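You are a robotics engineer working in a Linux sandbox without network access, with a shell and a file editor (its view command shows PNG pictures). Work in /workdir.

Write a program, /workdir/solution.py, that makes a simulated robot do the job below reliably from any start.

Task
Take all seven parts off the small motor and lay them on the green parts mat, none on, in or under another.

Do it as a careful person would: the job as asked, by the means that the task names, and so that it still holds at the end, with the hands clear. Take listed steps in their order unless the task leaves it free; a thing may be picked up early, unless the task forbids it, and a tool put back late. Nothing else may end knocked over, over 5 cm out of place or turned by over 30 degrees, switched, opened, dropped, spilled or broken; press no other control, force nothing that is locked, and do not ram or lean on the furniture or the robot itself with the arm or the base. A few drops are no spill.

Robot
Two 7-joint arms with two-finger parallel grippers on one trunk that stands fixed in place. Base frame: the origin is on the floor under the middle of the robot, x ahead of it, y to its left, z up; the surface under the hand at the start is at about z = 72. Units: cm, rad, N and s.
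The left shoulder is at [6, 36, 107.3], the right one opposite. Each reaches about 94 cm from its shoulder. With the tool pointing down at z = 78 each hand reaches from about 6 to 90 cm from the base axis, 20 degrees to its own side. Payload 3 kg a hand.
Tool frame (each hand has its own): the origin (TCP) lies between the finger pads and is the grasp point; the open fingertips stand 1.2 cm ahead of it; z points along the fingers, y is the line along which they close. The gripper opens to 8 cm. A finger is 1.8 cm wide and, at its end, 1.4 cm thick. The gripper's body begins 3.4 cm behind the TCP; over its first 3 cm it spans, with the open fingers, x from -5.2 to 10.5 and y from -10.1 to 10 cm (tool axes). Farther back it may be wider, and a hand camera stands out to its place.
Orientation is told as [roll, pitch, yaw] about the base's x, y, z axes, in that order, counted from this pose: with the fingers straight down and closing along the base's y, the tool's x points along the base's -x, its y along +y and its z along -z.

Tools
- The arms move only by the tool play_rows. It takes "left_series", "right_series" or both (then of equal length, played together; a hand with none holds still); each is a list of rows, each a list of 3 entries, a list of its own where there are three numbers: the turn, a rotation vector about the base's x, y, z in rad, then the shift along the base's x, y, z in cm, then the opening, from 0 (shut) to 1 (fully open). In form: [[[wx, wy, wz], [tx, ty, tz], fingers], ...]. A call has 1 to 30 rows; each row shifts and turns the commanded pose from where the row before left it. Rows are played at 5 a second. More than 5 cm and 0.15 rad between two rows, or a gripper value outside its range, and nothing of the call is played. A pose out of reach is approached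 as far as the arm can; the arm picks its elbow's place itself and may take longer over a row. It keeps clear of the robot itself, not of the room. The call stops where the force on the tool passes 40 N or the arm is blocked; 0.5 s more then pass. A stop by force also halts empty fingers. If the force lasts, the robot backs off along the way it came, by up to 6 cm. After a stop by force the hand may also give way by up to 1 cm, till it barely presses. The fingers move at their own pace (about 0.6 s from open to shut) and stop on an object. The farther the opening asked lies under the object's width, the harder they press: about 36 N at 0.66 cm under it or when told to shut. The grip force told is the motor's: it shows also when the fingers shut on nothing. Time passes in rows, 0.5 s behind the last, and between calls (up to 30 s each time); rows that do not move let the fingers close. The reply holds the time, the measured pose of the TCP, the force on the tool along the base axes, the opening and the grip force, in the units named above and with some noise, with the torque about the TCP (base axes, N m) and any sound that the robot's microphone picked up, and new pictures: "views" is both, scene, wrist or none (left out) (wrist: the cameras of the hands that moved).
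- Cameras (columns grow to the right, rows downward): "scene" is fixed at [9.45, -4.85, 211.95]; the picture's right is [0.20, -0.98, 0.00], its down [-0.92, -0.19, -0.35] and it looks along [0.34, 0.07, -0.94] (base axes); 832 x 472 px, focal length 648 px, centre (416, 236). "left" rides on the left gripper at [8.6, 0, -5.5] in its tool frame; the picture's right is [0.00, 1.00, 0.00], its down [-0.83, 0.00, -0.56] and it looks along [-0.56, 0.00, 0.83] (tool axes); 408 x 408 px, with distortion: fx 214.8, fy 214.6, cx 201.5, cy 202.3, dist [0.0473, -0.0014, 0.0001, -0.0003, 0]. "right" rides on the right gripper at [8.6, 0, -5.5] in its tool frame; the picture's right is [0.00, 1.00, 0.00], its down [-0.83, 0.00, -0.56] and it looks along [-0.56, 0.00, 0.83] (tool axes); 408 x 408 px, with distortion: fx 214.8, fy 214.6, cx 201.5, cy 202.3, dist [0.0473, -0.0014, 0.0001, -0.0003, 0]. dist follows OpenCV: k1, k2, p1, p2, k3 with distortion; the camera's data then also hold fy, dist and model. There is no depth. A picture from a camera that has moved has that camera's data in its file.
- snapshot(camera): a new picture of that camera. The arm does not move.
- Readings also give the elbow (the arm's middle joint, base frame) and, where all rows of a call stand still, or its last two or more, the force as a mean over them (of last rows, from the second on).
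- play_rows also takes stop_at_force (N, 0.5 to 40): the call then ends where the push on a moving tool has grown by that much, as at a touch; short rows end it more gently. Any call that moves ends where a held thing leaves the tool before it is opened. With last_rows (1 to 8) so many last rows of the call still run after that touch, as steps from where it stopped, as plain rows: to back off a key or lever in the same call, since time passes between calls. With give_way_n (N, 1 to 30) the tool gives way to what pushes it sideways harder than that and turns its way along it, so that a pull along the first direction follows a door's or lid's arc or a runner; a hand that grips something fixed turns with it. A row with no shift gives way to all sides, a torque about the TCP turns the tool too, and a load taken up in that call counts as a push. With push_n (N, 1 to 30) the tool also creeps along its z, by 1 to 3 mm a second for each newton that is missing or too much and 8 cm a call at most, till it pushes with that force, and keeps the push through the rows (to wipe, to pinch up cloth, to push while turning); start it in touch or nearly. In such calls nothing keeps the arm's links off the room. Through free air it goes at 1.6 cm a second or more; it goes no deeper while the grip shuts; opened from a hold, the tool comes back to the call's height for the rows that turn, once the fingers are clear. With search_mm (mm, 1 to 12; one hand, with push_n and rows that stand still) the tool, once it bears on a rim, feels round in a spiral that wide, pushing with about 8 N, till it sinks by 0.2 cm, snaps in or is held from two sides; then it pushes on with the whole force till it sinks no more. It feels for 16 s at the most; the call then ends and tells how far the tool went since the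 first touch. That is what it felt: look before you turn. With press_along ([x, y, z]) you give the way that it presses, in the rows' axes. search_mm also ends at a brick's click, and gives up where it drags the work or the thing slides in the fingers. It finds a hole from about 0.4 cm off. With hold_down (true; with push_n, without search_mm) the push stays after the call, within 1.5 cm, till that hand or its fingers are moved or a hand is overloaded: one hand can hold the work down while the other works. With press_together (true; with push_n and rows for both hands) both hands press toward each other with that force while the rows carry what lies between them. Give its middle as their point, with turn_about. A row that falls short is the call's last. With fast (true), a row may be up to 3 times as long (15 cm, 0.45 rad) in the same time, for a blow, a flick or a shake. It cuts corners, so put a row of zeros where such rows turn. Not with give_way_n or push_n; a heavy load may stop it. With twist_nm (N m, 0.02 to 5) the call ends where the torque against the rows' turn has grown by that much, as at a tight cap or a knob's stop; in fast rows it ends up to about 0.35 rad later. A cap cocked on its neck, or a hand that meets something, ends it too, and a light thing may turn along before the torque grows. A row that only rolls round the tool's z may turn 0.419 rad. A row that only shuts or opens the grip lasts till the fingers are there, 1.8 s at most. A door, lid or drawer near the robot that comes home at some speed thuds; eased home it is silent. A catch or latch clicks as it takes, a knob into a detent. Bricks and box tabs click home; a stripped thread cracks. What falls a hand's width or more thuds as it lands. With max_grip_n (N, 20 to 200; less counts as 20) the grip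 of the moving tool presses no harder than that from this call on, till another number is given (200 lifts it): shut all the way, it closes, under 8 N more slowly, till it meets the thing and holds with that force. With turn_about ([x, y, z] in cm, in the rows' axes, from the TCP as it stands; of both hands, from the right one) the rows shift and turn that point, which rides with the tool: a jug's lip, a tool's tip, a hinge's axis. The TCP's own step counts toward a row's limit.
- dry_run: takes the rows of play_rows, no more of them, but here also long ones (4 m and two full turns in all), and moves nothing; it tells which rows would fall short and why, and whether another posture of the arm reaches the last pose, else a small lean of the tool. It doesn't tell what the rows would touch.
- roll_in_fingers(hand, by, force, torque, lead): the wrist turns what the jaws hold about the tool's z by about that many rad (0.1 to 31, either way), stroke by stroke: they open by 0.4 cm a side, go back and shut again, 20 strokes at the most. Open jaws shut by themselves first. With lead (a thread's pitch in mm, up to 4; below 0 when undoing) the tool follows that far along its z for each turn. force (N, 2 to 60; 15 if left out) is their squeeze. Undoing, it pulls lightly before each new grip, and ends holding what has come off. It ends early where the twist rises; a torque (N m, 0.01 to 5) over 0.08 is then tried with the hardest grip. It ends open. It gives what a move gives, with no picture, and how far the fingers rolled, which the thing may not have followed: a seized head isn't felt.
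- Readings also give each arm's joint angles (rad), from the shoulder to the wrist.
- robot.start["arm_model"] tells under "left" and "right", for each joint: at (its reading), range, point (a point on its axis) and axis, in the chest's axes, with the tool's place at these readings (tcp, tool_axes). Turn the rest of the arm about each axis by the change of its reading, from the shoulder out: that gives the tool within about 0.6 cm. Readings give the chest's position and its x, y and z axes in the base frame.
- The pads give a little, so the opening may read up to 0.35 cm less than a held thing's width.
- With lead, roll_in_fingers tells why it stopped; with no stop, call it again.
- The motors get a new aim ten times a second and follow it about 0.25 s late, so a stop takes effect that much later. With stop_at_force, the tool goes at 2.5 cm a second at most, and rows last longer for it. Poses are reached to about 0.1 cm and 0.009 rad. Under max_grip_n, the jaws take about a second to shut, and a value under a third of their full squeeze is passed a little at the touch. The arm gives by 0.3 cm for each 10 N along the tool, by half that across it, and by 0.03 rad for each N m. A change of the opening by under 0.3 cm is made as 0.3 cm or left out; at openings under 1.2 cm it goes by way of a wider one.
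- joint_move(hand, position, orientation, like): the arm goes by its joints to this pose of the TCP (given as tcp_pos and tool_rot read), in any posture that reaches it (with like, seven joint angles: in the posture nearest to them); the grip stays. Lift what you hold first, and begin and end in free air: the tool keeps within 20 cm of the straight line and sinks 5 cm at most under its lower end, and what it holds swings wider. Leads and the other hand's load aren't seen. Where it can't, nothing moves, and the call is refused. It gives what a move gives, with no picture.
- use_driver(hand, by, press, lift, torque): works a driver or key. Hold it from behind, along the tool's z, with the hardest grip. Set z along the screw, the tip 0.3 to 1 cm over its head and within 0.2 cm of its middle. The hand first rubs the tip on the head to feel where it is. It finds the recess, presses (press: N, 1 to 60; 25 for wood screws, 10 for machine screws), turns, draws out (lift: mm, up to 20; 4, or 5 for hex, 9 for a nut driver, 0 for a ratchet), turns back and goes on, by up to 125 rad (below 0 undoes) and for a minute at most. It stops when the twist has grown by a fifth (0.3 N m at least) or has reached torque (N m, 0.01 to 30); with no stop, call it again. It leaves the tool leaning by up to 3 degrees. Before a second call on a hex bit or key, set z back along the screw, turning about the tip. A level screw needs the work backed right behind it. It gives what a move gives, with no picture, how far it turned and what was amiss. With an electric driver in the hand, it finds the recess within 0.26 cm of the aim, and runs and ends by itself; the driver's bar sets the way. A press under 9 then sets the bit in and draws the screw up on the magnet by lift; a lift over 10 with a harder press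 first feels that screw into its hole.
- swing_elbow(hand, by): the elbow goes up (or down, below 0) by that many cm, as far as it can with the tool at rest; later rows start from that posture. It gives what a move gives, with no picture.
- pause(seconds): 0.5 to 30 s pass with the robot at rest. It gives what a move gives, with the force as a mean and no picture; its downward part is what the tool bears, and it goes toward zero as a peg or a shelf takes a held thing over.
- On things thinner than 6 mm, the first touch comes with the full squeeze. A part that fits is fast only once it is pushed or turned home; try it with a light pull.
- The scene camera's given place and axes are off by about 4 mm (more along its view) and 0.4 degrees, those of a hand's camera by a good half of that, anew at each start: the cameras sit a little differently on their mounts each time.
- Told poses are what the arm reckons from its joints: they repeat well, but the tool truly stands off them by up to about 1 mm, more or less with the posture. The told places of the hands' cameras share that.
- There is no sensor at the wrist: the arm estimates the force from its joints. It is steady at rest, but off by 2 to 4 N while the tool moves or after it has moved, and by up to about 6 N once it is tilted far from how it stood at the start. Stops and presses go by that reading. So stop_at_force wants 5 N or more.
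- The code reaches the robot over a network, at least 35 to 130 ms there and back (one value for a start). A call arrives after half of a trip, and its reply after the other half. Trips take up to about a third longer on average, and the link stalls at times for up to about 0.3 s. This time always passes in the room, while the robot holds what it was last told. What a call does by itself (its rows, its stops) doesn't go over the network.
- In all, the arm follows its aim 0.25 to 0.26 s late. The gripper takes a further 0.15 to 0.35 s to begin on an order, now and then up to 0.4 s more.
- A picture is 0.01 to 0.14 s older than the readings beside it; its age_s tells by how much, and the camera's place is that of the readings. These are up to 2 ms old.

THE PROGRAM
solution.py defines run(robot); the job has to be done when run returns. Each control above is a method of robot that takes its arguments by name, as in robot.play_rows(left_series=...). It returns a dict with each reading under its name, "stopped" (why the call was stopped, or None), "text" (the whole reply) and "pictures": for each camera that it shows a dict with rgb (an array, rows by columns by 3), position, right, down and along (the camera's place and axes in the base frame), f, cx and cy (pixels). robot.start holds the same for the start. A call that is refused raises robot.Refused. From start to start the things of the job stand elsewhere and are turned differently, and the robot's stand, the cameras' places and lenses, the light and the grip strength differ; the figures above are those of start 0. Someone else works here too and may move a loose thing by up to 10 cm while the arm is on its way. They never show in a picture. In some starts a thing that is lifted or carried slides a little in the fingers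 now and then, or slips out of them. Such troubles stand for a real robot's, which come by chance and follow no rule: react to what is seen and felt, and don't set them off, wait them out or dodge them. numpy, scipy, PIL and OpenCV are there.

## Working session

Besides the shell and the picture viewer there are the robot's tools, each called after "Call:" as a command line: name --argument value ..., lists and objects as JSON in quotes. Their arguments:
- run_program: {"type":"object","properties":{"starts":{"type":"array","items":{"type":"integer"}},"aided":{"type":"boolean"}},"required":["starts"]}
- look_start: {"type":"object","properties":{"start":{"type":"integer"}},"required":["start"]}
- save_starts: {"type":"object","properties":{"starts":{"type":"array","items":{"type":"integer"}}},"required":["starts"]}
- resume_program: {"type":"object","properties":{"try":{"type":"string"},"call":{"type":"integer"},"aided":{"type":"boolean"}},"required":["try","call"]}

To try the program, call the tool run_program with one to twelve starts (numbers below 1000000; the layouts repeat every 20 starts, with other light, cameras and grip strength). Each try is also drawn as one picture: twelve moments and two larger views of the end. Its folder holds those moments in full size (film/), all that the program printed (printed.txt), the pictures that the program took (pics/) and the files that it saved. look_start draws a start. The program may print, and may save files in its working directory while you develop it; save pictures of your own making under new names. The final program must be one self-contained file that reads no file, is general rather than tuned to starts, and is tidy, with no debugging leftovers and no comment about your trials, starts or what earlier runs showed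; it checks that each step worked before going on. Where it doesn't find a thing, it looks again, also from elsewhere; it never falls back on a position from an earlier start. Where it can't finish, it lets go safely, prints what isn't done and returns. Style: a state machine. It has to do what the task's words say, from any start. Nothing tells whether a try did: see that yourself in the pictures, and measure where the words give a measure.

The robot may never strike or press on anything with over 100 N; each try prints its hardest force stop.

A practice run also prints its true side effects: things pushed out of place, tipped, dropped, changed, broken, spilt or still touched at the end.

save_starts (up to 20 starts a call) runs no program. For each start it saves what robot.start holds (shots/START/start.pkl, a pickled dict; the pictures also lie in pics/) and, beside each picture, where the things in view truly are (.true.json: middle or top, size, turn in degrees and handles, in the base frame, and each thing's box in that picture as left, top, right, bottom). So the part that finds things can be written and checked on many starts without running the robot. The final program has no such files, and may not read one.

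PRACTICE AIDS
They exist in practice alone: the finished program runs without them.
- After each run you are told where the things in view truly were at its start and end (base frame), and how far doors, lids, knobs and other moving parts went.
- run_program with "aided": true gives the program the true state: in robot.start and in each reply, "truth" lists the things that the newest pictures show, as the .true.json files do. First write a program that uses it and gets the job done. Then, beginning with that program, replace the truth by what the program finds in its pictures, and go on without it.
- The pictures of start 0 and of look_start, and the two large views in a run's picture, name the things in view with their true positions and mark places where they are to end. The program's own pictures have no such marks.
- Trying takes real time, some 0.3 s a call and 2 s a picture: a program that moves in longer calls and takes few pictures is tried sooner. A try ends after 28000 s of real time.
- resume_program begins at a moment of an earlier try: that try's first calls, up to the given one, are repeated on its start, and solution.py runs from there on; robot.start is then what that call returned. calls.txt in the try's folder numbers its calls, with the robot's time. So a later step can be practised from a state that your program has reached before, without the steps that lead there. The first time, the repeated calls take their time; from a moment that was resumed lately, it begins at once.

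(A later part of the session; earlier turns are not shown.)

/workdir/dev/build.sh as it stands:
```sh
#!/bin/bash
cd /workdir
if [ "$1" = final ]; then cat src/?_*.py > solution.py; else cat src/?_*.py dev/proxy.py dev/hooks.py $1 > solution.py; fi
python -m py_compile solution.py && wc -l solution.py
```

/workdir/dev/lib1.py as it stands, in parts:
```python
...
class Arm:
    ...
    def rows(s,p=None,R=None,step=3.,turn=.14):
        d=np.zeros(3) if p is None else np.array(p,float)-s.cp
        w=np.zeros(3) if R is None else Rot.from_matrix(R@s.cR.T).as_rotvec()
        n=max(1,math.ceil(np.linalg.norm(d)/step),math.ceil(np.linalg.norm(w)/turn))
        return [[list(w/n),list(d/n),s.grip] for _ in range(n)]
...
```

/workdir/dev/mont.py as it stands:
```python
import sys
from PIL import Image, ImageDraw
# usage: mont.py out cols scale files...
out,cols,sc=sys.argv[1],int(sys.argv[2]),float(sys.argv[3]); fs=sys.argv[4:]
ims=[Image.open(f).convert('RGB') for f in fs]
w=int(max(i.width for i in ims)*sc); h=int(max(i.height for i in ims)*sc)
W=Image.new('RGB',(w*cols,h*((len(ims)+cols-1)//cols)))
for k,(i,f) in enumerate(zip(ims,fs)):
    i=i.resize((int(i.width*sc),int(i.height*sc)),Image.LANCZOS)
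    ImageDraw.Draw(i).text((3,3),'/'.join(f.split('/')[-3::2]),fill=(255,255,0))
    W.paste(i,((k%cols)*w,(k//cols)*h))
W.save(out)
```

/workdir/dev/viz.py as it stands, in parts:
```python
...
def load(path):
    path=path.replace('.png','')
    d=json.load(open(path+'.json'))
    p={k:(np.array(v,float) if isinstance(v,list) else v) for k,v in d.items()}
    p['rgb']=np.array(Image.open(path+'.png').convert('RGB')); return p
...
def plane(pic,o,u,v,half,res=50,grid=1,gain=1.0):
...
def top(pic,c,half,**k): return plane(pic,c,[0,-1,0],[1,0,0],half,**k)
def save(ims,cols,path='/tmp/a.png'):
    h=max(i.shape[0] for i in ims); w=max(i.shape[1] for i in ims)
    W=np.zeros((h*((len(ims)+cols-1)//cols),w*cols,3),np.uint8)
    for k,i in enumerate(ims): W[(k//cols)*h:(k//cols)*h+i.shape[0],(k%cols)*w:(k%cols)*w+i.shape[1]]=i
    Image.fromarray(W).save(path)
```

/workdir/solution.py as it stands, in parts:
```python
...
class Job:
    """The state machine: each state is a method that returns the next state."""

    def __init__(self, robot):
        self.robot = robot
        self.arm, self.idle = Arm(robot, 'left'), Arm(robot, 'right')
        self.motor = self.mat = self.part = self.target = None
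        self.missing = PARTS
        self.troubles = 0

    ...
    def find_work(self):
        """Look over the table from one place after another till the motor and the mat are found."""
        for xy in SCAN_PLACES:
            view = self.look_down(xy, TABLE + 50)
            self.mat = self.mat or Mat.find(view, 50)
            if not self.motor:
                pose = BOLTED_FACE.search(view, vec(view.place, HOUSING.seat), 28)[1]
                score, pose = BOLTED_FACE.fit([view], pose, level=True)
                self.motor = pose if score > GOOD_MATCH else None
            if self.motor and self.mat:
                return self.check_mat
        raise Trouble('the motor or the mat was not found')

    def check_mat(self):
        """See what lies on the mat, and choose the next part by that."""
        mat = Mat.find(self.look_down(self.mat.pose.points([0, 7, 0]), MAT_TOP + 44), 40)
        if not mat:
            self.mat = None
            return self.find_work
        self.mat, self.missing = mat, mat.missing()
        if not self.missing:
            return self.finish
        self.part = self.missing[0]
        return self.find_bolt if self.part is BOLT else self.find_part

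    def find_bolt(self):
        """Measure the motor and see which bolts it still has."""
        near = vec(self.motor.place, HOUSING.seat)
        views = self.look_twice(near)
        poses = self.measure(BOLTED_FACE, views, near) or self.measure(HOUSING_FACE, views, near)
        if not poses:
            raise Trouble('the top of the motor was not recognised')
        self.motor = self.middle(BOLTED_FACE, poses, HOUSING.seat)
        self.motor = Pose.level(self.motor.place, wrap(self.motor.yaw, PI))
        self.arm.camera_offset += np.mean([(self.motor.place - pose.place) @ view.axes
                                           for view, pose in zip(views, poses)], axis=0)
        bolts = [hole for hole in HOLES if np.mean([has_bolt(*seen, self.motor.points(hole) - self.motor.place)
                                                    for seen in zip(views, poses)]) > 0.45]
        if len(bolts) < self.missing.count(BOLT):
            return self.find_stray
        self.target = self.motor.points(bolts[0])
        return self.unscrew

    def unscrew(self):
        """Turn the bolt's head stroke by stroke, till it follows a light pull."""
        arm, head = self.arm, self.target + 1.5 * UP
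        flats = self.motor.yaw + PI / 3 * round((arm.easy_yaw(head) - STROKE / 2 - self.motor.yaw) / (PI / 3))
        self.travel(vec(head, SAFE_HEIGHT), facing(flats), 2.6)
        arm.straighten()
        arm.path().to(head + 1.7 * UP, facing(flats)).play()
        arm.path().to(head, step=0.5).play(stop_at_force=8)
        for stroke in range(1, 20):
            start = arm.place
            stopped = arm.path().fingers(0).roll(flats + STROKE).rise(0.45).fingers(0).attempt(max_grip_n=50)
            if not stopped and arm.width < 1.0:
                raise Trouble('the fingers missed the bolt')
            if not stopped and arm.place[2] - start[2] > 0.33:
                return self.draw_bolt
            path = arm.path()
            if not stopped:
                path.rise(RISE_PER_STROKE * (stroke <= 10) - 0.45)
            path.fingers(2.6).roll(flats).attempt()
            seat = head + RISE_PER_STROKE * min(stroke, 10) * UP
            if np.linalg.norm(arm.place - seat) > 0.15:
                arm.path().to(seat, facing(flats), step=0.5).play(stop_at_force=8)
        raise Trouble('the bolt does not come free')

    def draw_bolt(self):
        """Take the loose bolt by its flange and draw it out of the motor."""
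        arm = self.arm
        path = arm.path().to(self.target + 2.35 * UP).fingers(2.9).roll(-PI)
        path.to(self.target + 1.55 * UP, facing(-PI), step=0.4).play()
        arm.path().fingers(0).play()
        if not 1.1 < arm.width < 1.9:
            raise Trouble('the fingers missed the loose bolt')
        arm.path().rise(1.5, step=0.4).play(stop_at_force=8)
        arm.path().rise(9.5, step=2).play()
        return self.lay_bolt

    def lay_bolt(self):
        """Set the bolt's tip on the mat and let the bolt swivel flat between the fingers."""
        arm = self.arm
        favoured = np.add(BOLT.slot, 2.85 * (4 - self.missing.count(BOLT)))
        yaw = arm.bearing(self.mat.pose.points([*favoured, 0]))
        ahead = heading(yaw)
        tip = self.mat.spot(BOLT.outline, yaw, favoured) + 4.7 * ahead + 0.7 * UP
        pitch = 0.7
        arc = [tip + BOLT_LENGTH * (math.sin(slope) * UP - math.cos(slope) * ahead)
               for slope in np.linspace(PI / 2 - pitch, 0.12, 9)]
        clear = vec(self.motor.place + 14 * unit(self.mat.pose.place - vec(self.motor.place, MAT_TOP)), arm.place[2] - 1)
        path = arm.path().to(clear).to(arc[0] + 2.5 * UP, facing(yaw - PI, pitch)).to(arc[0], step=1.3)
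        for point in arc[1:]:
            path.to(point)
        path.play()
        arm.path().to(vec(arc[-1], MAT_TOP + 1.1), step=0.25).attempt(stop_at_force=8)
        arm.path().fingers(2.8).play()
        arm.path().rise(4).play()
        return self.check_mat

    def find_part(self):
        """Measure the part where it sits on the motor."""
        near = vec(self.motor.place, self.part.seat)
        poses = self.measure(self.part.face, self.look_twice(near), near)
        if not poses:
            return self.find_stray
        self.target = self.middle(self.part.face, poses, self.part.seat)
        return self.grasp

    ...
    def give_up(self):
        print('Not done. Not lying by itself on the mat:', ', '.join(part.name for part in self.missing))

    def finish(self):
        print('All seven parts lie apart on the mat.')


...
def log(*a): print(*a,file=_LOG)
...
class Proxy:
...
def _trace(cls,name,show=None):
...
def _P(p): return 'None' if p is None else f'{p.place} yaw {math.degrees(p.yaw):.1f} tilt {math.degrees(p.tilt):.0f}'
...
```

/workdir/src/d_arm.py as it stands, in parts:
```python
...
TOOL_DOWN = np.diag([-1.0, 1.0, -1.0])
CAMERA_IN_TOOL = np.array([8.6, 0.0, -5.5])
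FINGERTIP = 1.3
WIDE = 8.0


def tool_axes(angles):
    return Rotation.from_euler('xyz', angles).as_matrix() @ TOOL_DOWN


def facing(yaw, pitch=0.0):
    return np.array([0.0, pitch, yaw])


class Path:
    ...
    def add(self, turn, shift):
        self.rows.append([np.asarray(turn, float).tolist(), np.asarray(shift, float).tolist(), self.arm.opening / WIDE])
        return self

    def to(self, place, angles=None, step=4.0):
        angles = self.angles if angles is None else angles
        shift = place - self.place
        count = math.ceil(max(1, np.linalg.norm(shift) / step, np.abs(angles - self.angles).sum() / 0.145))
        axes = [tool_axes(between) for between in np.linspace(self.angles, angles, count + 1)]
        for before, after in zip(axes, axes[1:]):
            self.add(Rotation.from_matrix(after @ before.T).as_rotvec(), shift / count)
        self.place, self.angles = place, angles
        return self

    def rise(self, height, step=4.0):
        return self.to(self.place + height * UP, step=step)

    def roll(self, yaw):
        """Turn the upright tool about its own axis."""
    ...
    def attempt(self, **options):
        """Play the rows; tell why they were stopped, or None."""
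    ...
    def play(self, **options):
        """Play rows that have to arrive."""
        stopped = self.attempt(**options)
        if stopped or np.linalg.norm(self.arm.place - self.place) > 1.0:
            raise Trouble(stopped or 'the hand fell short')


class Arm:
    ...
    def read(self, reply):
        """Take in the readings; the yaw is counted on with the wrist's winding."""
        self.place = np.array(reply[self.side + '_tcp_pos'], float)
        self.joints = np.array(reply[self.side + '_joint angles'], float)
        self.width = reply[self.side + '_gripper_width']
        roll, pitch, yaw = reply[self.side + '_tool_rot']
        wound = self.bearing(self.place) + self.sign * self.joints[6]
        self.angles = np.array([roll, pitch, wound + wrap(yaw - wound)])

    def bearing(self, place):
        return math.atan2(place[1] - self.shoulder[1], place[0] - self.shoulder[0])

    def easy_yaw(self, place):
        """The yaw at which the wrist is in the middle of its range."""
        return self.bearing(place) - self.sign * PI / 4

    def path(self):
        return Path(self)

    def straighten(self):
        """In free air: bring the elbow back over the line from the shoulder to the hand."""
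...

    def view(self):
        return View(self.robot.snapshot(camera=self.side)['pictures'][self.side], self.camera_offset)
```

Call:
run_program --starts '[22]' --aided true

```text
start 22: the program ran to its end; ended at 4 s after 6 calls; force stops 0; side effects: none; picture: runs/022_start22/film.png
truly, at the start (base frame, cm): green parts mat top [46.6, -10.5, 72.4], turned -90.0 degrees; copper head gasket middle [47.2, 22.0, 80.1], turned -90.0 degrees; finned head middle [48.6, 22.0, 82.4], turned -90.0 degrees; short cam housing middle [48.6, 22.0, 86.2], turned -90.0 degrees; black head bolt middle [45.4, 25.2, 84.0], turned -90.0 degrees; black head bolt middle [45.4, 18.8, 84.0], turned -90.0 degrees; black head bolt middle [51.8, 25.2, 84.0], turned -90.0 degrees; black head bolt middle [51.8, 18.8, 84.0], turned -90.0 degrees; tee socket wrench middle [45.6, 43.0, 78.0], turned 0.0 degrees; leaflet middle [76.7, 14.0, 85.3], turned -95.0 degrees
truly, at the end (base frame, cm): green parts mat top [46.6, -10.5, 72.4], turned -90.0 degrees; copper head gasket middle [47.2, 22.0, 80.1], turned -90.0 degrees; finned head middle [48.6, 22.0, 82.4], turned -90.0 degrees; short cam housing middle [48.6, 22.0, 86.2], turned -90.0 degrees; black head bolt middle [45.4, 25.2, 84.0], turned -90.0 degrees; black head bolt middle [45.4, 18.8, 84.0], turned -90.0 degrees; black head bolt middle [51.8, 25.2, 84.0], turned -90.0 degrees; black head bolt middle [51.8, 18.8, 84.0], turned -90.0 degrees; tee socket wrench middle [45.6, 43.0, 78.0], turned 0.0 degrees
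```

View /tmp/b.png

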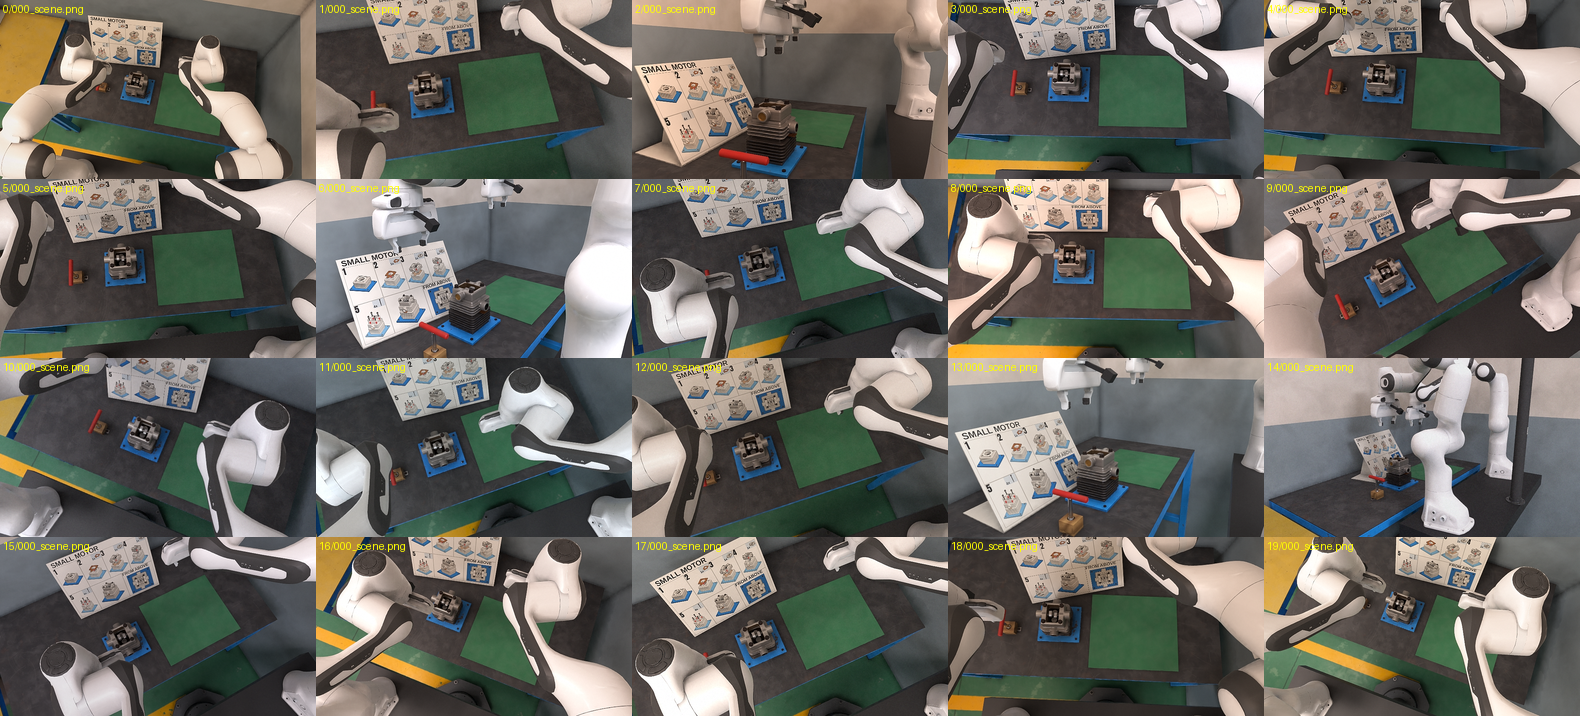

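```bash
cd /workdir; grep -v TRUE runs/022_start22/log.txt | cut -c1-900; P=runs/014_start8/pics; python dev/mont.py /tmp/a.png 4 1 runs/013_start8/pics/252_left.png $P/237_left.png $P/249_left.png $P/261_left.png $P/272_left.png $P/284_left.png $P/292_left.png $P/296_left.png; tail -12 runs/014_start8/log.txt | cut -c1-160
```

```text
  [1] t=3.7 r play_15 p=[ 47.96 -36.05 145.09] a=[0. 0. 0.] w=8.0 F=[-0.  1. -2.] q367=[-0.13  2.08  0.02] 
26 {'stopped': None, 'text': 'every row is in reach', 'every row is in reach': '', 'pictures': {}}
26 {'stopped': None, 'text': 'left hand would fall short: row 18, 19, 20, 21, 22, 23, 24, 25, 26 (row 18: the arm is stretched; short by 1.3 cm and 0.035 rad; no clear posture reaches the last pose from here)', 'pictures': {}}
30 {'stopped': None, 'text': 'every row is in reach', 'every row is in reach': '', 'pictures': {}}
29 {'stopped': None, 'text': 'every row is in reach', 'every row is in reach': '', 'pictures': {}}
[71] t=566  p=[47.44 -7.82 82.02] e=[-0.01  0.08  0.02] a=[0. 0.] w=4.41 g=0.0 F=[-0.4 -0.6  2.2] T=[-0.08  0.05  0.07] q3,7=[0.075 0.855]
[72] t=567  p=[47.43 -7.82 82.02] e=[-0.02  0.08  0.02] a=[0. 0.] w=0.0 g=26.7 F=[-0.3 -0.6  2.1] T=[-0.09  0.06  0.07] q3,7=[0.075 0.855]
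[73] t=569  p=[47.41 -7.77 85.99] e=[-0.04  0.13 -0.01] a=[0. 0.] w=0.0 g=26.9 F=[ 0.2 -0.6  0.4] T=[-0.1   0.07 -0.13] q3,7=[0.084 0.848]
     finned head [([53.9, -7.9, 74.6], 69.0, 180)]
     finned head [([53.9, -7.9, 74.6], 69.0, 180)]
[76] t=575  p=[47.36 -7.8  86.02] e=[-0.09  0.1   0.02] a=[0. 0.] w=0.0 g=26.8 F=[ 1.  -1.1  0.9] T=[-0.06  0.04  0.06] q3,7=[0.086 0.848]
     finned head [([53.9, -7.9, 74.6], 69.0, 180)]
[77] t=578  p=[47.44 -7.79 82.01] e=[-0.01  0.11  0.01] a=[0. 0.] w=0.0 g=26.9 F=[ 0.5 -0.9  3.4] T=[-0.02  0.05  0.06] q3,7=[0.077 0.855]
[78] t=579  p=[47.44 -7.78 81.99] e=[-0.01  0.12 -0.01] a=[0. 0.] w=4.41 g=0.1 F=[ 0.4 -0.9  3.5] T=[-0.02  0.05  0.07] q3,7=[0.077 0.855]
[79] t=581  p=[47.38 -7.78 87.04] e=[-0.07  0.12  0.04] a=[0. 0.] w=4.41 g=0.0 F=[ 0.4 -0.5  0.8] T=[-0.08  0.05  0.07] q3,7=[0.087 0.848]
     finned head [([53.9, -7.9, 74.6], 69.0, 180)]
     copper head gasket [([58.0, 12.2, 80.1], -93.0, 0)]
```

View /tmp/a.png

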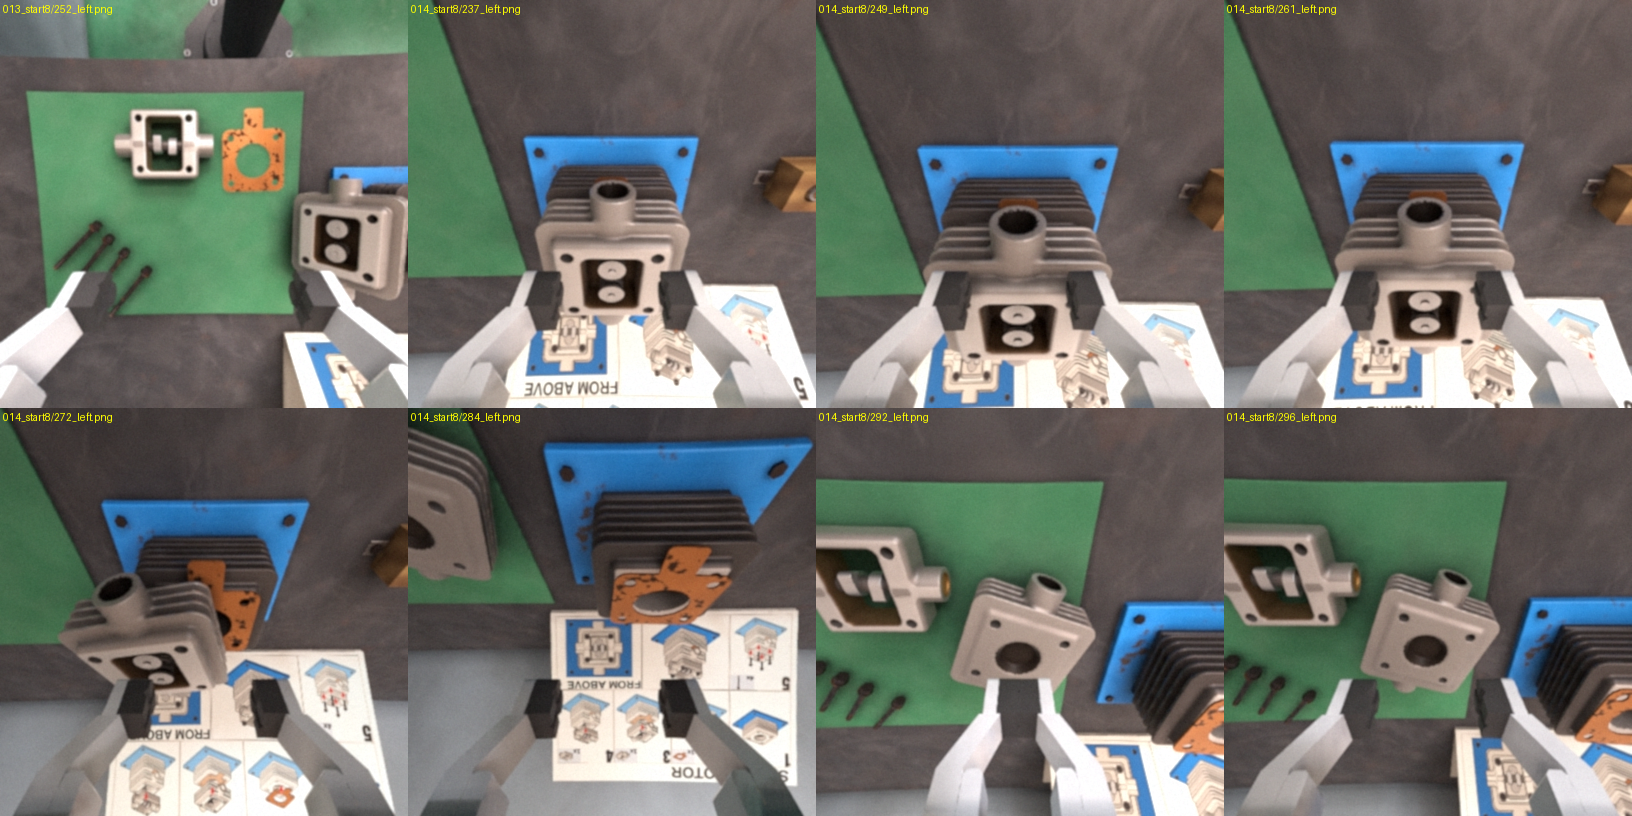

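```bash
cd /workdir; python - <<'EOF'
import sys,math; sys.path.insert(0,'dev')
from viz import *
a=math.radians(69); u=np.array([math.cos(a),math.sin(a),0]); v=np.array([-u[1],u[0],0])
p=load('runs/014_start8/pics/296_left')
ims=[plane(p,[53.9,-7.9,z],u,v,8,res=30,gain=1.3) for z in (76.85,74.5)]
p=load('runs/016_start8/pics/295_left')
ims+=[top(p,[58.6,12,z],10,res=24,gain=1.8) for z in (78.8,73)]
p=load('runs/016_start8/pics/263_left')
ims+=[top(p,[60.5,-29.6,73],8,res=30,gain=1.5)]
p=load('runs/014_start8/pics/261_left')
ims+=[plane(p,[58.6-5.4,12,79],[0,1,0],[0,0,1],8,res=30,gain=1.5)]
save(ims,3)
EOF
```

```text
(no output)
```

View /tmp/a.png

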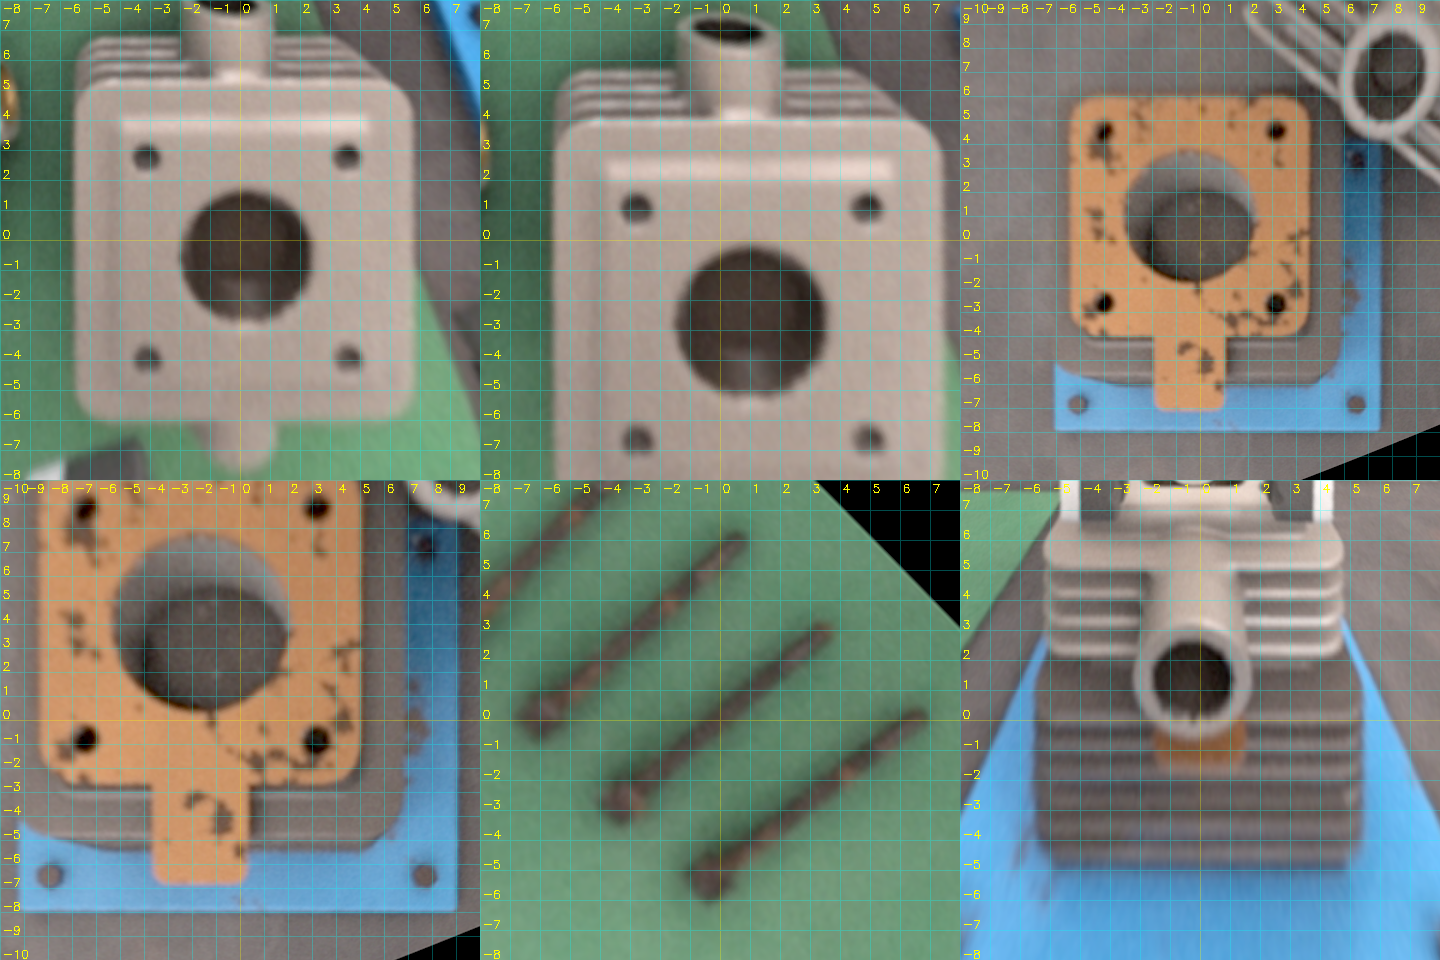

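```bash
cd /workdir; grep -h "find \[" runs/020_start2[0-8]/log.txt | grep gasket | sed 's/.*tilt 0//; s/\[[-0-9., ]*\], //g' | cut -c1-200
cat > src/a_head.py <<'EOF'
"""Take the seven parts off the small motor and lay them apart on the green mat.

The job is a state machine (class Job). After every part it looks at the mat, and what is
missing there decides the next step, so a part that was lost on the way is sought and laid again.
"""
import contextlib
import itertools
import math
from dataclasses import dataclass

import cv2
import numpy as np
from scipy.ndimage import map_coordinates
from scipy.optimize import least_squares
from scipy.spatial.transform import Rotation

PI = math.pi
UP = np.array([0.0, 0.0, 1.0])

TABLE = 72.0
MAT_TOP = TABLE + 0.4
BLOCK_TOP = TABLE + 8.0
HOLE_PITCH = 3.2
HOLES = [(a, b, 0) for b in (-HOLE_PITCH, HOLE_PITCH) for a in (-HOLE_PITCH, HOLE_PITCH)]


class Trouble(Exception):
    """A step did not work."""


# ---------------------------------------------------------------- geometry

def vec(xy, z):
    return np.array([xy[0], xy[1], z], float)


def unit(vector):
    return vector / max(np.linalg.norm(vector), 1e-9)


def apart(one, other):
    """Distance as seen from above."""
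    return np.linalg.norm(one[..., :2] - other[..., :2], axis=-1)


def heading(angle):
    return np.array([math.cos(angle), math.sin(angle), 0.0])


def wrap(angle, period=2 * PI):
    return (angle + period / 2) % period - period / 2


def spin(rotvec):
    return Rotation.from_rotvec(rotvec).as_matrix()


def level_grid(middle, half, step):
    """A square of points at the height of `middle`; rows run along x, columns along y."""
    ticks = np.arange(-round(half / step), round(half / step) + 1) * step
    x, y = np.meshgrid(ticks, ticks, indexing='ij')
    return np.dstack([x, y, np.zeros_like(x)]) + middle


def box(a, b, half_a, half_b, radius=0.0):
    """Signed distance from a rounded box about the origin."""
    da, db = abs(a) - half_a + radius, abs(b) - half_b + radius
    return np.hypot(np.maximum(da, 0), np.maximum(db, 0)) + np.minimum(np.maximum(da, db), 0) - radius


class Pose:
    """A place and three axes (the columns of `axes`) in the base frame."""

    def __init__(self, place, axes):
        self.place, self.axes = np.array(place, float), axes

    @classmethod
    def level(cls, place, yaw=0.0):
        return cls(place, spin(yaw * UP))

    def points(self, local):
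        return self.place + np.asarray(local, float) @ self.axes.T

    def local(self, points):
        return (points - self.place) @ self.axes

    @property
    def yaw(self):
        return math.atan2(self.axes[1, 0], self.axes[0, 0])
EOF
cat > src/b_vision.py <<'EOF'


# ---------------------------------------------------------------- vision

GOOD_MATCH = 0.68


class View:
    """A hand camera's picture together with the camera's geometry."""

    FINGER_ROWS = 0.645  # the fingers show below this share of the picture's height

    def __init__(self, picture, offset=(0.0, 0.0, 0.0)):
        self.axes = np.array([picture['right'], picture['down'], picture['along']], float).T
        self.place = np.array(picture['position'], float) + self.axes @ offset
        self.focal = picture['f'], picture.get('fy', picture['f'])
        self.centre = picture['cx'], picture['cy']
        self.dist = np.array(picture.get('dist', np.zeros(5)), float)
        rgb = cv2.GaussianBlur(np.asarray(picture['rgb'], np.float32), (0, 0), 0.7) + 8
        red, green, blue = cv2.split(rgb)
        self.layers = {'metal': np.log(red),
                       'light': np.log(green + blue),
                       'copper': np.clip((red - blue) / (red + blue), 0.22, 0.45),
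                       'green': (green - np.maximum(red, blue)) / green}

    def sample(self, layer, points):
        """The layer's value at each point, and whether the picture shows the point."""
        local = (points - self.place) @ self.axes
        x, y = (local[..., i] / np.maximum(local[..., 2], 0.1) for i in (0, 1))
        k1, k2, p1, p2, k3 = self.dist
        r2 = np.minimum(x * x + y * y, 4)
        gain = 1 + r2 * (k1 + r2 * (k2 + r2 * k3))
        column = self.focal[0] * (x * gain + 2 * p1 * x * y + p2 * (r2 + 2 * x * x)) + self.centre[0]
        row = self.focal[1] * (y * gain + 2 * p2 * x * y + p1 * (r2 + 2 * y * y)) + self.centre[1]
        height, width = self.layers[layer].shape
        shown = (column >= 0) & (column <= width - 1) & (row >= 0) & (row <= height * self.FINGER_ROWS)
        return map_coordinates(self.layers[layer], [row, column], order=1, mode='nearest'), shown

    def faces(self, pose):
        return unit(self.place - pose.place) @ pose.axes[:, 2] > 0.45


def standardised(values):
    return (values - values.mean()) / (values.std() + 0.01)


class Face:
    """The look of one flat face. `draw` tells how far inside the bright area a point is, and if it counts."""

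    LEANS = [spin(tilt * heading(2 * PI * index / count))
             for tilt, count in ((0, 1), (0.45, 6), (0.85, 10), (1.25, 12)) for index in range(count)]

    def __init__(self, draw, half, layer='metal', period=PI, step=0.3, leans=LEANS):
        self.draw, self.half, self.layer, self.period, self.step, self.leans = draw, half, layer, period, step, leans
        grid = level_grid(np.zeros(3), half, 0.2)
        shade, counts = self.shade(grid)
        self.points, self.values = grid[counts], standardised(shade[counts])
        patch = level_grid(np.zeros(3), half, step)
        self.patterns = [(yaw, *self.shade(patch @ spin(yaw * UP))) for yaw in np.arange(0, period - 0.01, PI / 18)]

    def shade(self, points):
        bright, counts = self.draw(points[..., 0], points[..., 1])
        return np.clip(0.5 + bright / 0.35, 0, 1).astype(np.float32), counts

    def search(self, view, plane, reach, allowed=None):
        """The best match within one plane: its score and pose."""
        grid = plane.points(level_grid(np.zeros(3), reach + self.half, self.step))
        image, shown = view.sample(self.layer, grid)
        rim = len(self.patterns[0][1]) // 2
        middles = grid[rim:-rim, rim:-rim]
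        valid = cv2.blur(np.float32(shown), (2 * rim, 2 * rim))[rim:-rim, rim:-rim] > 0.9
        if allowed:
            valid &= allowed(middles)
        best = (-1.0, plane)
        for yaw, shade, counts in self.patterns if valid.any() else []:
            score = cv2.matchTemplate(image, shade, cv2.TM_CCOEFF_NORMED, mask=np.float32(counts))
            score = np.where(valid & np.isfinite(score) & (score < 1), score, -1)
            index = np.unravel_index(score.argmax(), score.shape)
            if score[index] > best[0]:
                best = (score[index], Pose(middles[index], plane.axes @ spin(yaw * UP)))
        return best

    def seen(self, view, pose):
        return standardised(view.sample(self.layer, pose.points(self.points))[0])

    def score(self, view, pose):
        """Correlation of the picture with the face at this pose."""
        if not view.faces(pose) or view.sample(self.layer, pose.points(self.points))[1].mean() < 0.85:
            return 0.0
        return np.mean(self.seen(view, pose) * self.values)

    def fit(self, views, pose, free_turns='z'):
        """Refine a pose in all the views together; it may turn about those of its own axes."""
        def moved(change):
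            return Pose(pose.place + change[:3], pose.axes @ Rotation.from_euler(free_turns, change[3:] / 4)
                        .as_matrix().reshape(3, 3))

        def misfits(change):
            return np.concatenate([self.seen(view, moved(change - 1)) - self.values for view in views])

        solved = least_squares(misfits, np.ones(3 + len(free_turns)), diff_step=0.02, xtol=1e-3, max_nfev=25)
        return moved(solved.x - 1)

    def match(self, view, middle, reach):
        """The level pose near `middle` that suits one picture, or None."""
        pose = self.fit([view], self.search(view, Pose.level(middle), reach)[1])
        return pose if self.score(view, pose) > GOOD_MATCH and abs(pose.place[2] - middle[2]) < 1.5 else None

    def sweep(self, views, middle, reach, allowed):
        """The pose, at any lean and height near `middle`, that suits two or more views best, and its score."""
        guesses = []
        for view, axes, offset in itertools.product(views, self.leans, np.arange(2 - reach, reach, 4)):
            plane = Pose(middle + offset * axes[:, 2], axes)
            if view.faces(plane):
                guesses.append((*self.search(view, plane, reach, allowed), view))
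        turns = ('zyx', 'zyx') if len(self.leans) > 1 else ('z', 'zy')
        best = (0.0, None)
        for _, pose, first in sorted(guesses, key=lambda guess: -guess[0])[:16]:
            pose = self.fit([first], pose, turns[0])
            agreeing = [view for view in views if self.score(view, pose) > 0.25]
            if len(agreeing) > 1:
                pose = self.fit(agreeing, pose, turns[1])
                score = np.mean(sorted(self.score(view, pose) for view in views)[-2:])
                if score > best[0] and allowed(pose.place):
                    best = (score, pose)
        return best


def holes(a, b, radius=0.47):
    return np.hypot(abs(a) - HOLE_PITCH, abs(b) - HOLE_PITCH) - radius


def draw_housing(a, b, hole=0.47):
    bright = np.minimum(holes(a, b, hole), box(a, b, 3.38, 2.3, 0.5))
    return bright, (box(a, b, 4.25, 4.25, 0.6) < 0) & (box(a, b, 2.1, 1.75) > 0)


def draw_bolted_housing(a, b):
    return draw_housing(a, b, 0.85)


def draw_head(a, b):
    caps = 1.05 - np.hypot(abs(a) - 1.5, b)
    return np.minimum(holes(a, b), np.maximum(box(a, b, 3.1, 2.2, 0.5), caps)), box(a, b, 4.2, 4.2, 0.6) < 0


def draw_head_underside(a, b):
    return np.minimum(holes(a, b), np.hypot(a, b) - 2.1), (box(a, b, 4.3, 4.3, 0.6) < 0) & (np.hypot(a, b) > 1.3)


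def draw_gasket(a, b):
    outline = np.minimum(box(a, b, 4.4, 4.4, 0.9), box(a + 5.2, b, 2.0, 1.3, 0.3))
    return np.minimum.reduce([-outline, np.hypot(a, b) - 2.4, holes(a, b)]), outline < 0.9


def draw_bolt(a, b):
    outline = np.minimum(box(a, b, 4.85, 0.4, 0.2), box(a + 4.25, b, 0.6, 0.75, 0.3))
    return outline, outline < 0.7


BOLTED_FACE = Face(draw_bolted_housing, 4.2)
HOUSING_FACE = Face(draw_housing, 4.2)
HEAD_FACE = Face(draw_head, 4.2)
HEAD_UNDERSIDE = Face(draw_head_underside, 4.2, period=PI / 2)
GASKET_FACE = Face(draw_gasket, 8.0, 'copper', 2 * PI, step=0.5)
BOLT_FACE = Face(draw_bolt, 5.7, 'light', 2 * PI, leans=Face.LEANS[:1])


def has_bolt(views, poses, offset):
    """Whether a flange darkens the housing's face at this offset from its middle."""
    disc = level_grid(np.zeros(3), 0.9, 0.1)
    disc = disc[np.linalg.norm(disc, axis=-1) < 0.9]
    shares = []
    for view, pose in zip(views, poses):
        metal = np.median(view.sample('metal', pose.points(HOUSING_FACE.points[HOUSING_FACE.values > 0]))[0])
        shares.append(np.mean(view.sample('metal', pose.place + offset + disc)[0] < metal - 0.6))
    return np.mean(shares) > 0.45


def head_from_underside(views, pose):
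    """The pose of the head's top face. The underside looks the same four ways round: the ports tell which."""
    def brightness(yaw):
        ports = np.array([(a, b, -2.3) for a in (-6.9, -6.2, 6.2, 6.9) for b in (-0.8, 0, 0.8)]) @ spin(yaw * UP).T
        return np.mean([view.sample('metal', pose.points(ports))[0] for view in views])

    turned = pose.axes @ spin(max((0, PI / 2), key=brightness) * UP)
    return Pose(pose.points([0, 0, -HEAD.height]), turned * [1, -1, -1])
EOF
cat > src/c_parts.py <<'EOF'


# ---------------------------------------------------------------- the parts and the mat

A, B, DOWN = np.array([1.0, 0, 0]), np.array([0, 1.0, 0]), -UP


@dataclass(eq=False)
class Grip:
    """A way to hold a part, in the frame of the part's top face."""
    place: tuple
    pointing: np.ndarray
    closing: np.ndarray
    entry: np.ndarray  # the way in which the fingers come in
    opening: float
    width: float
    force: float = 50
    sag: float = 0  # how far the part may swing down when held like this


def leaning(direction, toward, angle):
    return direction * math.cos(angle) + toward * math.sin(angle)


def tube_grips(axis, distance, depth):
    """Grips all round the two 3 cm tubes that stand out of a casting along `axis`."""
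    grips = []
    for side, turn, lean in itertools.product((-1, 1), np.arange(24) * PI / 12, (0, 0.35, 0.7, 1.05)):
        across = spin(turn * axis) @ DOWN
        pointing = leaning(across, -side * axis, lean)
        place = side * (distance + 0.35 * math.sin(2 * lean)) * axis + depth * DOWN + 0.4 * across * math.cos(lean)
        grips.append(Grip(place, pointing, np.cross(across, axis), pointing, 4.4, 3.0, 70, 4))
    return grips


@dataclass(eq=False)
class Part:
    name: str
    kind: str  # what it is taken for on the mat
    slot: tuple  # its favoured x, y and yaw on the mat
    outline: tuple  # two opposite corners of what it covers
    height: float
    seat: float  # the height of its top face on the motor
    faces: list
    grips: list

    def corners(self):
        (a0, b0), (a1, b1) = self.outline
        return list(itertools.product((a0, a1), (b0, b1), (-self.height, 0)))


BOLT = Part('bolt', 'bolt', (1, -12, -0.8), ((-5.2, -0.9), (5.2, 0.9)), 0.6, 0, [BOLT_FACE],
            [Grip((a, 0, 0.5), leaning(DOWN, heading(yaw), lean), heading(yaw + PI / 2), DOWN, 2.2, 0.8, sag=abs(yaw))
             for a in (-1, -3, 1.5, 3.5) for yaw in (0, -0.5, 0.5) for lean in (0, -0.4, 0.4, -0.8, 0.8)])
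HOUSING = Part('cam housing', 'casting', (-9.5, -3, 0), ((-4.4, -6.4), (4.4, 6.4)), 3.2, BLOCK_TOP + 7.8, [HOUSING_FACE],
               [Grip((a, 0, -0.9 + abs(lean)), leaning(DOWN, B, lean), A, DOWN, 1.8, 1.0)
                for a in (-4, 4) for lean in (0, -0.5, 0.5)] + tube_grips(B, 5.6, 1.6))
HEAD = Part('finned head', 'casting', (6, 10.5, 0), ((-7.4, -5.4), (7.4, 5.4)), 4.45, BLOCK_TOP + 4.6,
            [HEAD_FACE, HEAD_UNDERSIDE],
            [Grip((lean / 12, b, 0.3), leaning(DOWN, A, lean), B, DOWN, 2.8, 2.2)
             for b in (-3.45, 3.45) for lean in (-0.6, 0.6)] + tube_grips(A, 6.6, 2.1))
GASKET = Part('gasket', 'gasket', (-7.5, 11.5, 0), ((-7.2, -4.4), (4.4, 4.4)), 0.15, BLOCK_TOP + 0.15, [GASKET_FACE],
              [Grip((-6.4, 0, 0.6), leaning(DOWN, A, lean), B, DOWN, 3.8, 2.6, 20) for lean in (0, -0.5, 0.5)]
              + [Grip((0, b, 0.6), leaning(DOWN, A, lean), B, DOWN, 3.0, 2.1, 20, 1)
                 for b in (-3.35, 3.35) for lean in (0, -0.5, 0.5)]
              + [Grip((3.35, 0, 0.6), leaning(DOWN, B, lean), A, DOWN, 3.0, 2.1, 20, 1) for lean in (0, -0.5, 0.5)])
PARTS = [BOLT] * 4 + [HOUSING, HEAD, GASKET]


@dataclass(eq=False)
class Patch:
    """A covered area of the mat. `kind` is None unless it is one part, wholly on the mat."""
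    kind: str
    mask: np.ndarray
    middle: np.ndarray


class Mat:
    """Where the mat lies and what lies on it."""

    SIZE = (33.0, 38.0)
    STEP = 0.2
    RIM = 0.4

    @classmethod
    def find(cls, view):
        grid = level_grid(vec(view.place, MAT_TOP), 50, cls.STEP)
        green, shown = view.sample('green', grid)
        count, labels, stats, _ = cv2.connectedComponentsWithStats(np.uint8((green > 0.12) & shown))
        for label in range(1, count):
            if stats[label, cv2.CC_STAT_AREA] * cls.STEP ** 2 > 0.4 * np.prod(cls.SIZE):
                middle, size, degrees = cv2.minAreaRect(np.float32(grid[labels == label][:, :2]))
                yaw = math.radians(degrees) + (PI / 2 if size[0] > size[1] else 0)
                if np.allclose(sorted(size), cls.SIZE, atol=1.5):
                    return cls(view, Pose.level(vec(middle, MAT_TOP), wrap(yaw, PI)))
        return None

    def __init__(self, view, pose):
        self.pose = pose
        local = level_grid(np.zeros(3), max(self.SIZE) / 2 + 1, self.STEP)
        self.grid = pose.points(local)
        self.margin = -box(local[..., 0], local[..., 1], self.SIZE[0] / 2, self.SIZE[1] / 2) - self.RIM
        self.green = np.median(view.sample('green', self.grid)[0][self.margin > 0])
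        self.copper = view.sample('copper', self.grid)[0] > 0.3
        self.covered = self.margin > 0
        self.patches = []
        self.add(view)

    def add(self, view):
        """Whatever one view shows to be green is bare."""
        green, shown = view.sample('green', self.grid)
        self.covered &= ~(shown & (green > 0.5 * self.green))
        self.patches = []
        for contour in cv2.findContours(np.uint8(self.covered), cv2.RETR_EXTERNAL, cv2.CHAIN_APPROX_SIMPLE)[0]:
            mask = cv2.drawContours(np.zeros(self.covered.shape, np.uint8), [contour], 0, 1, -1) > 0
            area = mask.sum() * self.STEP ** 2
            width, length = sorted(np.multiply(cv2.minAreaRect(contour)[1], self.STEP))
            kind = None
            if self.margin[mask].min() > self.STEP:
                if area < 14 and width < 2.2 and 8 < length < 11:
                    kind = 'bolt'
                elif 30 < area < 185:
                    kind = 'gasket' if area < 100 and self.copper[mask].mean() > 0.4 else 'casting'
            if area > 2:
                self.patches.append(Patch(kind, mask, self.grid[mask].mean(axis=0)))

    def missing(self):
        """The parts that don't lie by themselves on the mat, in the order in which they come off."""
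        kinds = [patch.kind for patch in self.patches]
        return ([BOLT] * (4 - kinds.count('bolt')) + [HOUSING, HEAD][kinds.count('casting'):]
                + [GASKET][kinds.count('gasket'):])

    def laid_at(self, points):
        """Whether each point is above a part that lies well."""
        laid = sum((np.float32(patch.mask) for patch in self.patches if patch.kind), np.zeros(self.covered.shape))
        cells = self.pose.local(points)[..., :2] / self.STEP + len(laid) // 2
        return map_coordinates(laid, cells.reshape(-1, 2).T, order=0).reshape(cells.shape[:-1]) > 0

    def covered_near(self, point, radius):
        return self.covered[apart(self.grid, point) < radius].any()

    def clear(self, part, pose):
        """Count as bare what the part covers at this pose."""
        corners = pose.points(part.corners())[:, :2]
        centre, size, degrees = cv2.minAreaRect(np.float32(corners))
        local = Pose.level(vec(centre, 0), math.radians(degrees)).local(self.grid)
        self.covered &= box(local[..., 0], local[..., 1], size[0] / 2, size[1] / 2) > 1.5 * (part is not BOLT)

    def spot(self, part, yaw, favoured):
        """Where to lay a part: near the favoured place, with room all round. None if there is no room."""
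        room = cv2.distanceTransform(np.uint8((self.margin > 0) & ~self.covered), cv2.DIST_L2, 5) * self.STEP
        patch = (level_grid(np.zeros(3), 10, self.STEP) @ spin((yaw - self.pose.yaw) * UP))[..., :2]
        shape = ((patch >= part.outline[0]) & (patch <= part.outline[1])).all(axis=-1)
        room = cv2.erode(room, np.uint8(shape), borderValue=0)
        merit = np.minimum(room, 1.6) - 0.03 * apart(self.grid, self.pose.points(vec(favoured, 0)))
        best = np.unravel_index(np.where(room > 0.7, merit, -np.inf).argmax(), room.shape)
        return self.grid[best] if room[best] > 0.7 else None
EOF
python - <<'EOF'
p='/workdir/src/d_arm.py'; s=open(p).read()
s=s.replace("""WIDE = 8.0
""","""WIDE = 8.0
SAFE_HEIGHT = TABLE + 25
GRIPPER_BODY = np.array(list(itertools.product(np.linspace(-5.2, 10.5, 10), np.linspace(-10, 10, 13), (-3.4, -6.4))))
""")
s=s.replace("def to(self, place, angles=None, step=4.0):","def to(self, place, angles=None, step=4.0, turn=0.145):").replace("/ 0.145))","/ turn))")
s=s.replace("""        self.rows.append([np.asarray(turn, float).tolist(), np.asarray(shift, float).tolist(), self.arm.opening / WIDE])
""","""        self.rows.append([turn.tolist(), shift.tolist(), self.arm.opening / WIDE])
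""")
s=s.replace("self.sign * self.joints[6]\n","self.sign * (self.joints[6] + self.joints[4] * math.cos(self.joints[5]))\n")
s=s[:s.index("    def view(self):")]+'''    def reaches(self, *poses):
        """Whether the hand can go from where it is through these places and angles."""
        path = self.path()
        for place, angles in poses:
            if abs(angles[2] - self.easy_yaw(place)) > 2.7:
                return False
            path.to(place, angles, step=20, turn=0.8)
        return 'fall short' not in self.robot.dry_run(**{self.side + '_series': path.rows[:30]})['text']

    def travel(self, place, angles, opening=WIDE):
        """Take the empty hand somewhere, passing above everything on the table."""
        path = self.path()
        if apart(place, path.place) > 1 and path.place[2] < SAFE_HEIGHT:
            path.to(vec(path.place, SAFE_HEIGHT))
        path.fingers(opening)
        above = vec(place, max(place[2], min(path.place[2], SAFE_HEIGHT)))
        if abs(angles[2] - path.angles[2]) > 0.5:
            path.to(above, facing(path.angles[2])).roll(angles[2])
        path.to(above, angles).play()
        self.straighten()
        if np.linalg.norm(self.place - place) > 0.5 or np.abs(self.angles - angles).max() > 0.05:
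            self.path().to(place, angles).play()

    def feel(self, place, slack, step=0.3):
        """Move toward a place till a touch; tell whether the hand came within `slack` of it."""
        for force in (7, 12):
            self.path().to(place, step=step).attempt(stop_at_force=force)
            if np.linalg.norm(self.place - place) < slack:
                return True
        return False

    def park(self):
        self.travel(self.shoulder + [42, 0, 38], facing(0))

    def view(self):
        return View(self.robot.snapshot(camera=self.side)['pictures'][self.side], self.camera_offset)

    def look_down(self, xy, height):
        """A wide view from straight above, or from as near to there as the arm reaches."""
        angles = facing(-self.sign * PI, 0.36)
        xy = self.shoulder[:2] + unit(xy[:2] - self.shoulder[:2]) * min(apart(xy, self.shoulder), 78)
        self.travel(vec(xy, height) - tool_axes(angles) @ CAMERA_IN_TOOL, angles)
        return self.view()

    def look_round(self, place, count):
        """Views from all sides of what lies under the hand, so that the camera's own errors cancel."""
        yaws = self.easy_yaw(place) - PI + (np.arange(count) + 0.5) * 2 * PI / count
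        views = []
        for yaw in yaws if self.angles[2] < yaws.mean() else yaws[::-1]:
            self.travel(place, facing(yaw))
            views.append(self.view())
        return views
'''
open(p,'w').write(s)
EOF
cat > src/e_job.py <<'EOF'


# ---------------------------------------------------------------- the job

SCAN_PLACES = np.array([(52, 5), (52, 25), (52, -12), (66, 8), (38, 8)])
SEARCH_OFFSETS = sorted(itertools.product((0, -16, 16), (0, -16, 16, -32, 32)), key=np.linalg.norm)
STROKE = math.radians(240)
RISE_PER_STROKE = 0.083
BOLT_LENGTH = 8.9  # from where the fingers hold it to its tip
TRIES_PER_PART = 8


@dataclass
class Plan:
    """How to take a part and where to lay it."""
    grip: Grip
    place: np.ndarray
    angles: np.ndarray
    hang: float  # how far the part reaches below the hand
    spot: np.ndarray
    turn: float


class Job:
    """The state machine: each state is a method that returns the next state."""

    def __init__(self, robot):
        self.robot = robot
        self.left, self.right = Arm(robot, 'left'), Arm(robot, 'right')
        self.arm = self.left
        self.motor = self.mat = None
        self.missing = PARTS
        self.part = BOLT
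        self.target = self.plan = None
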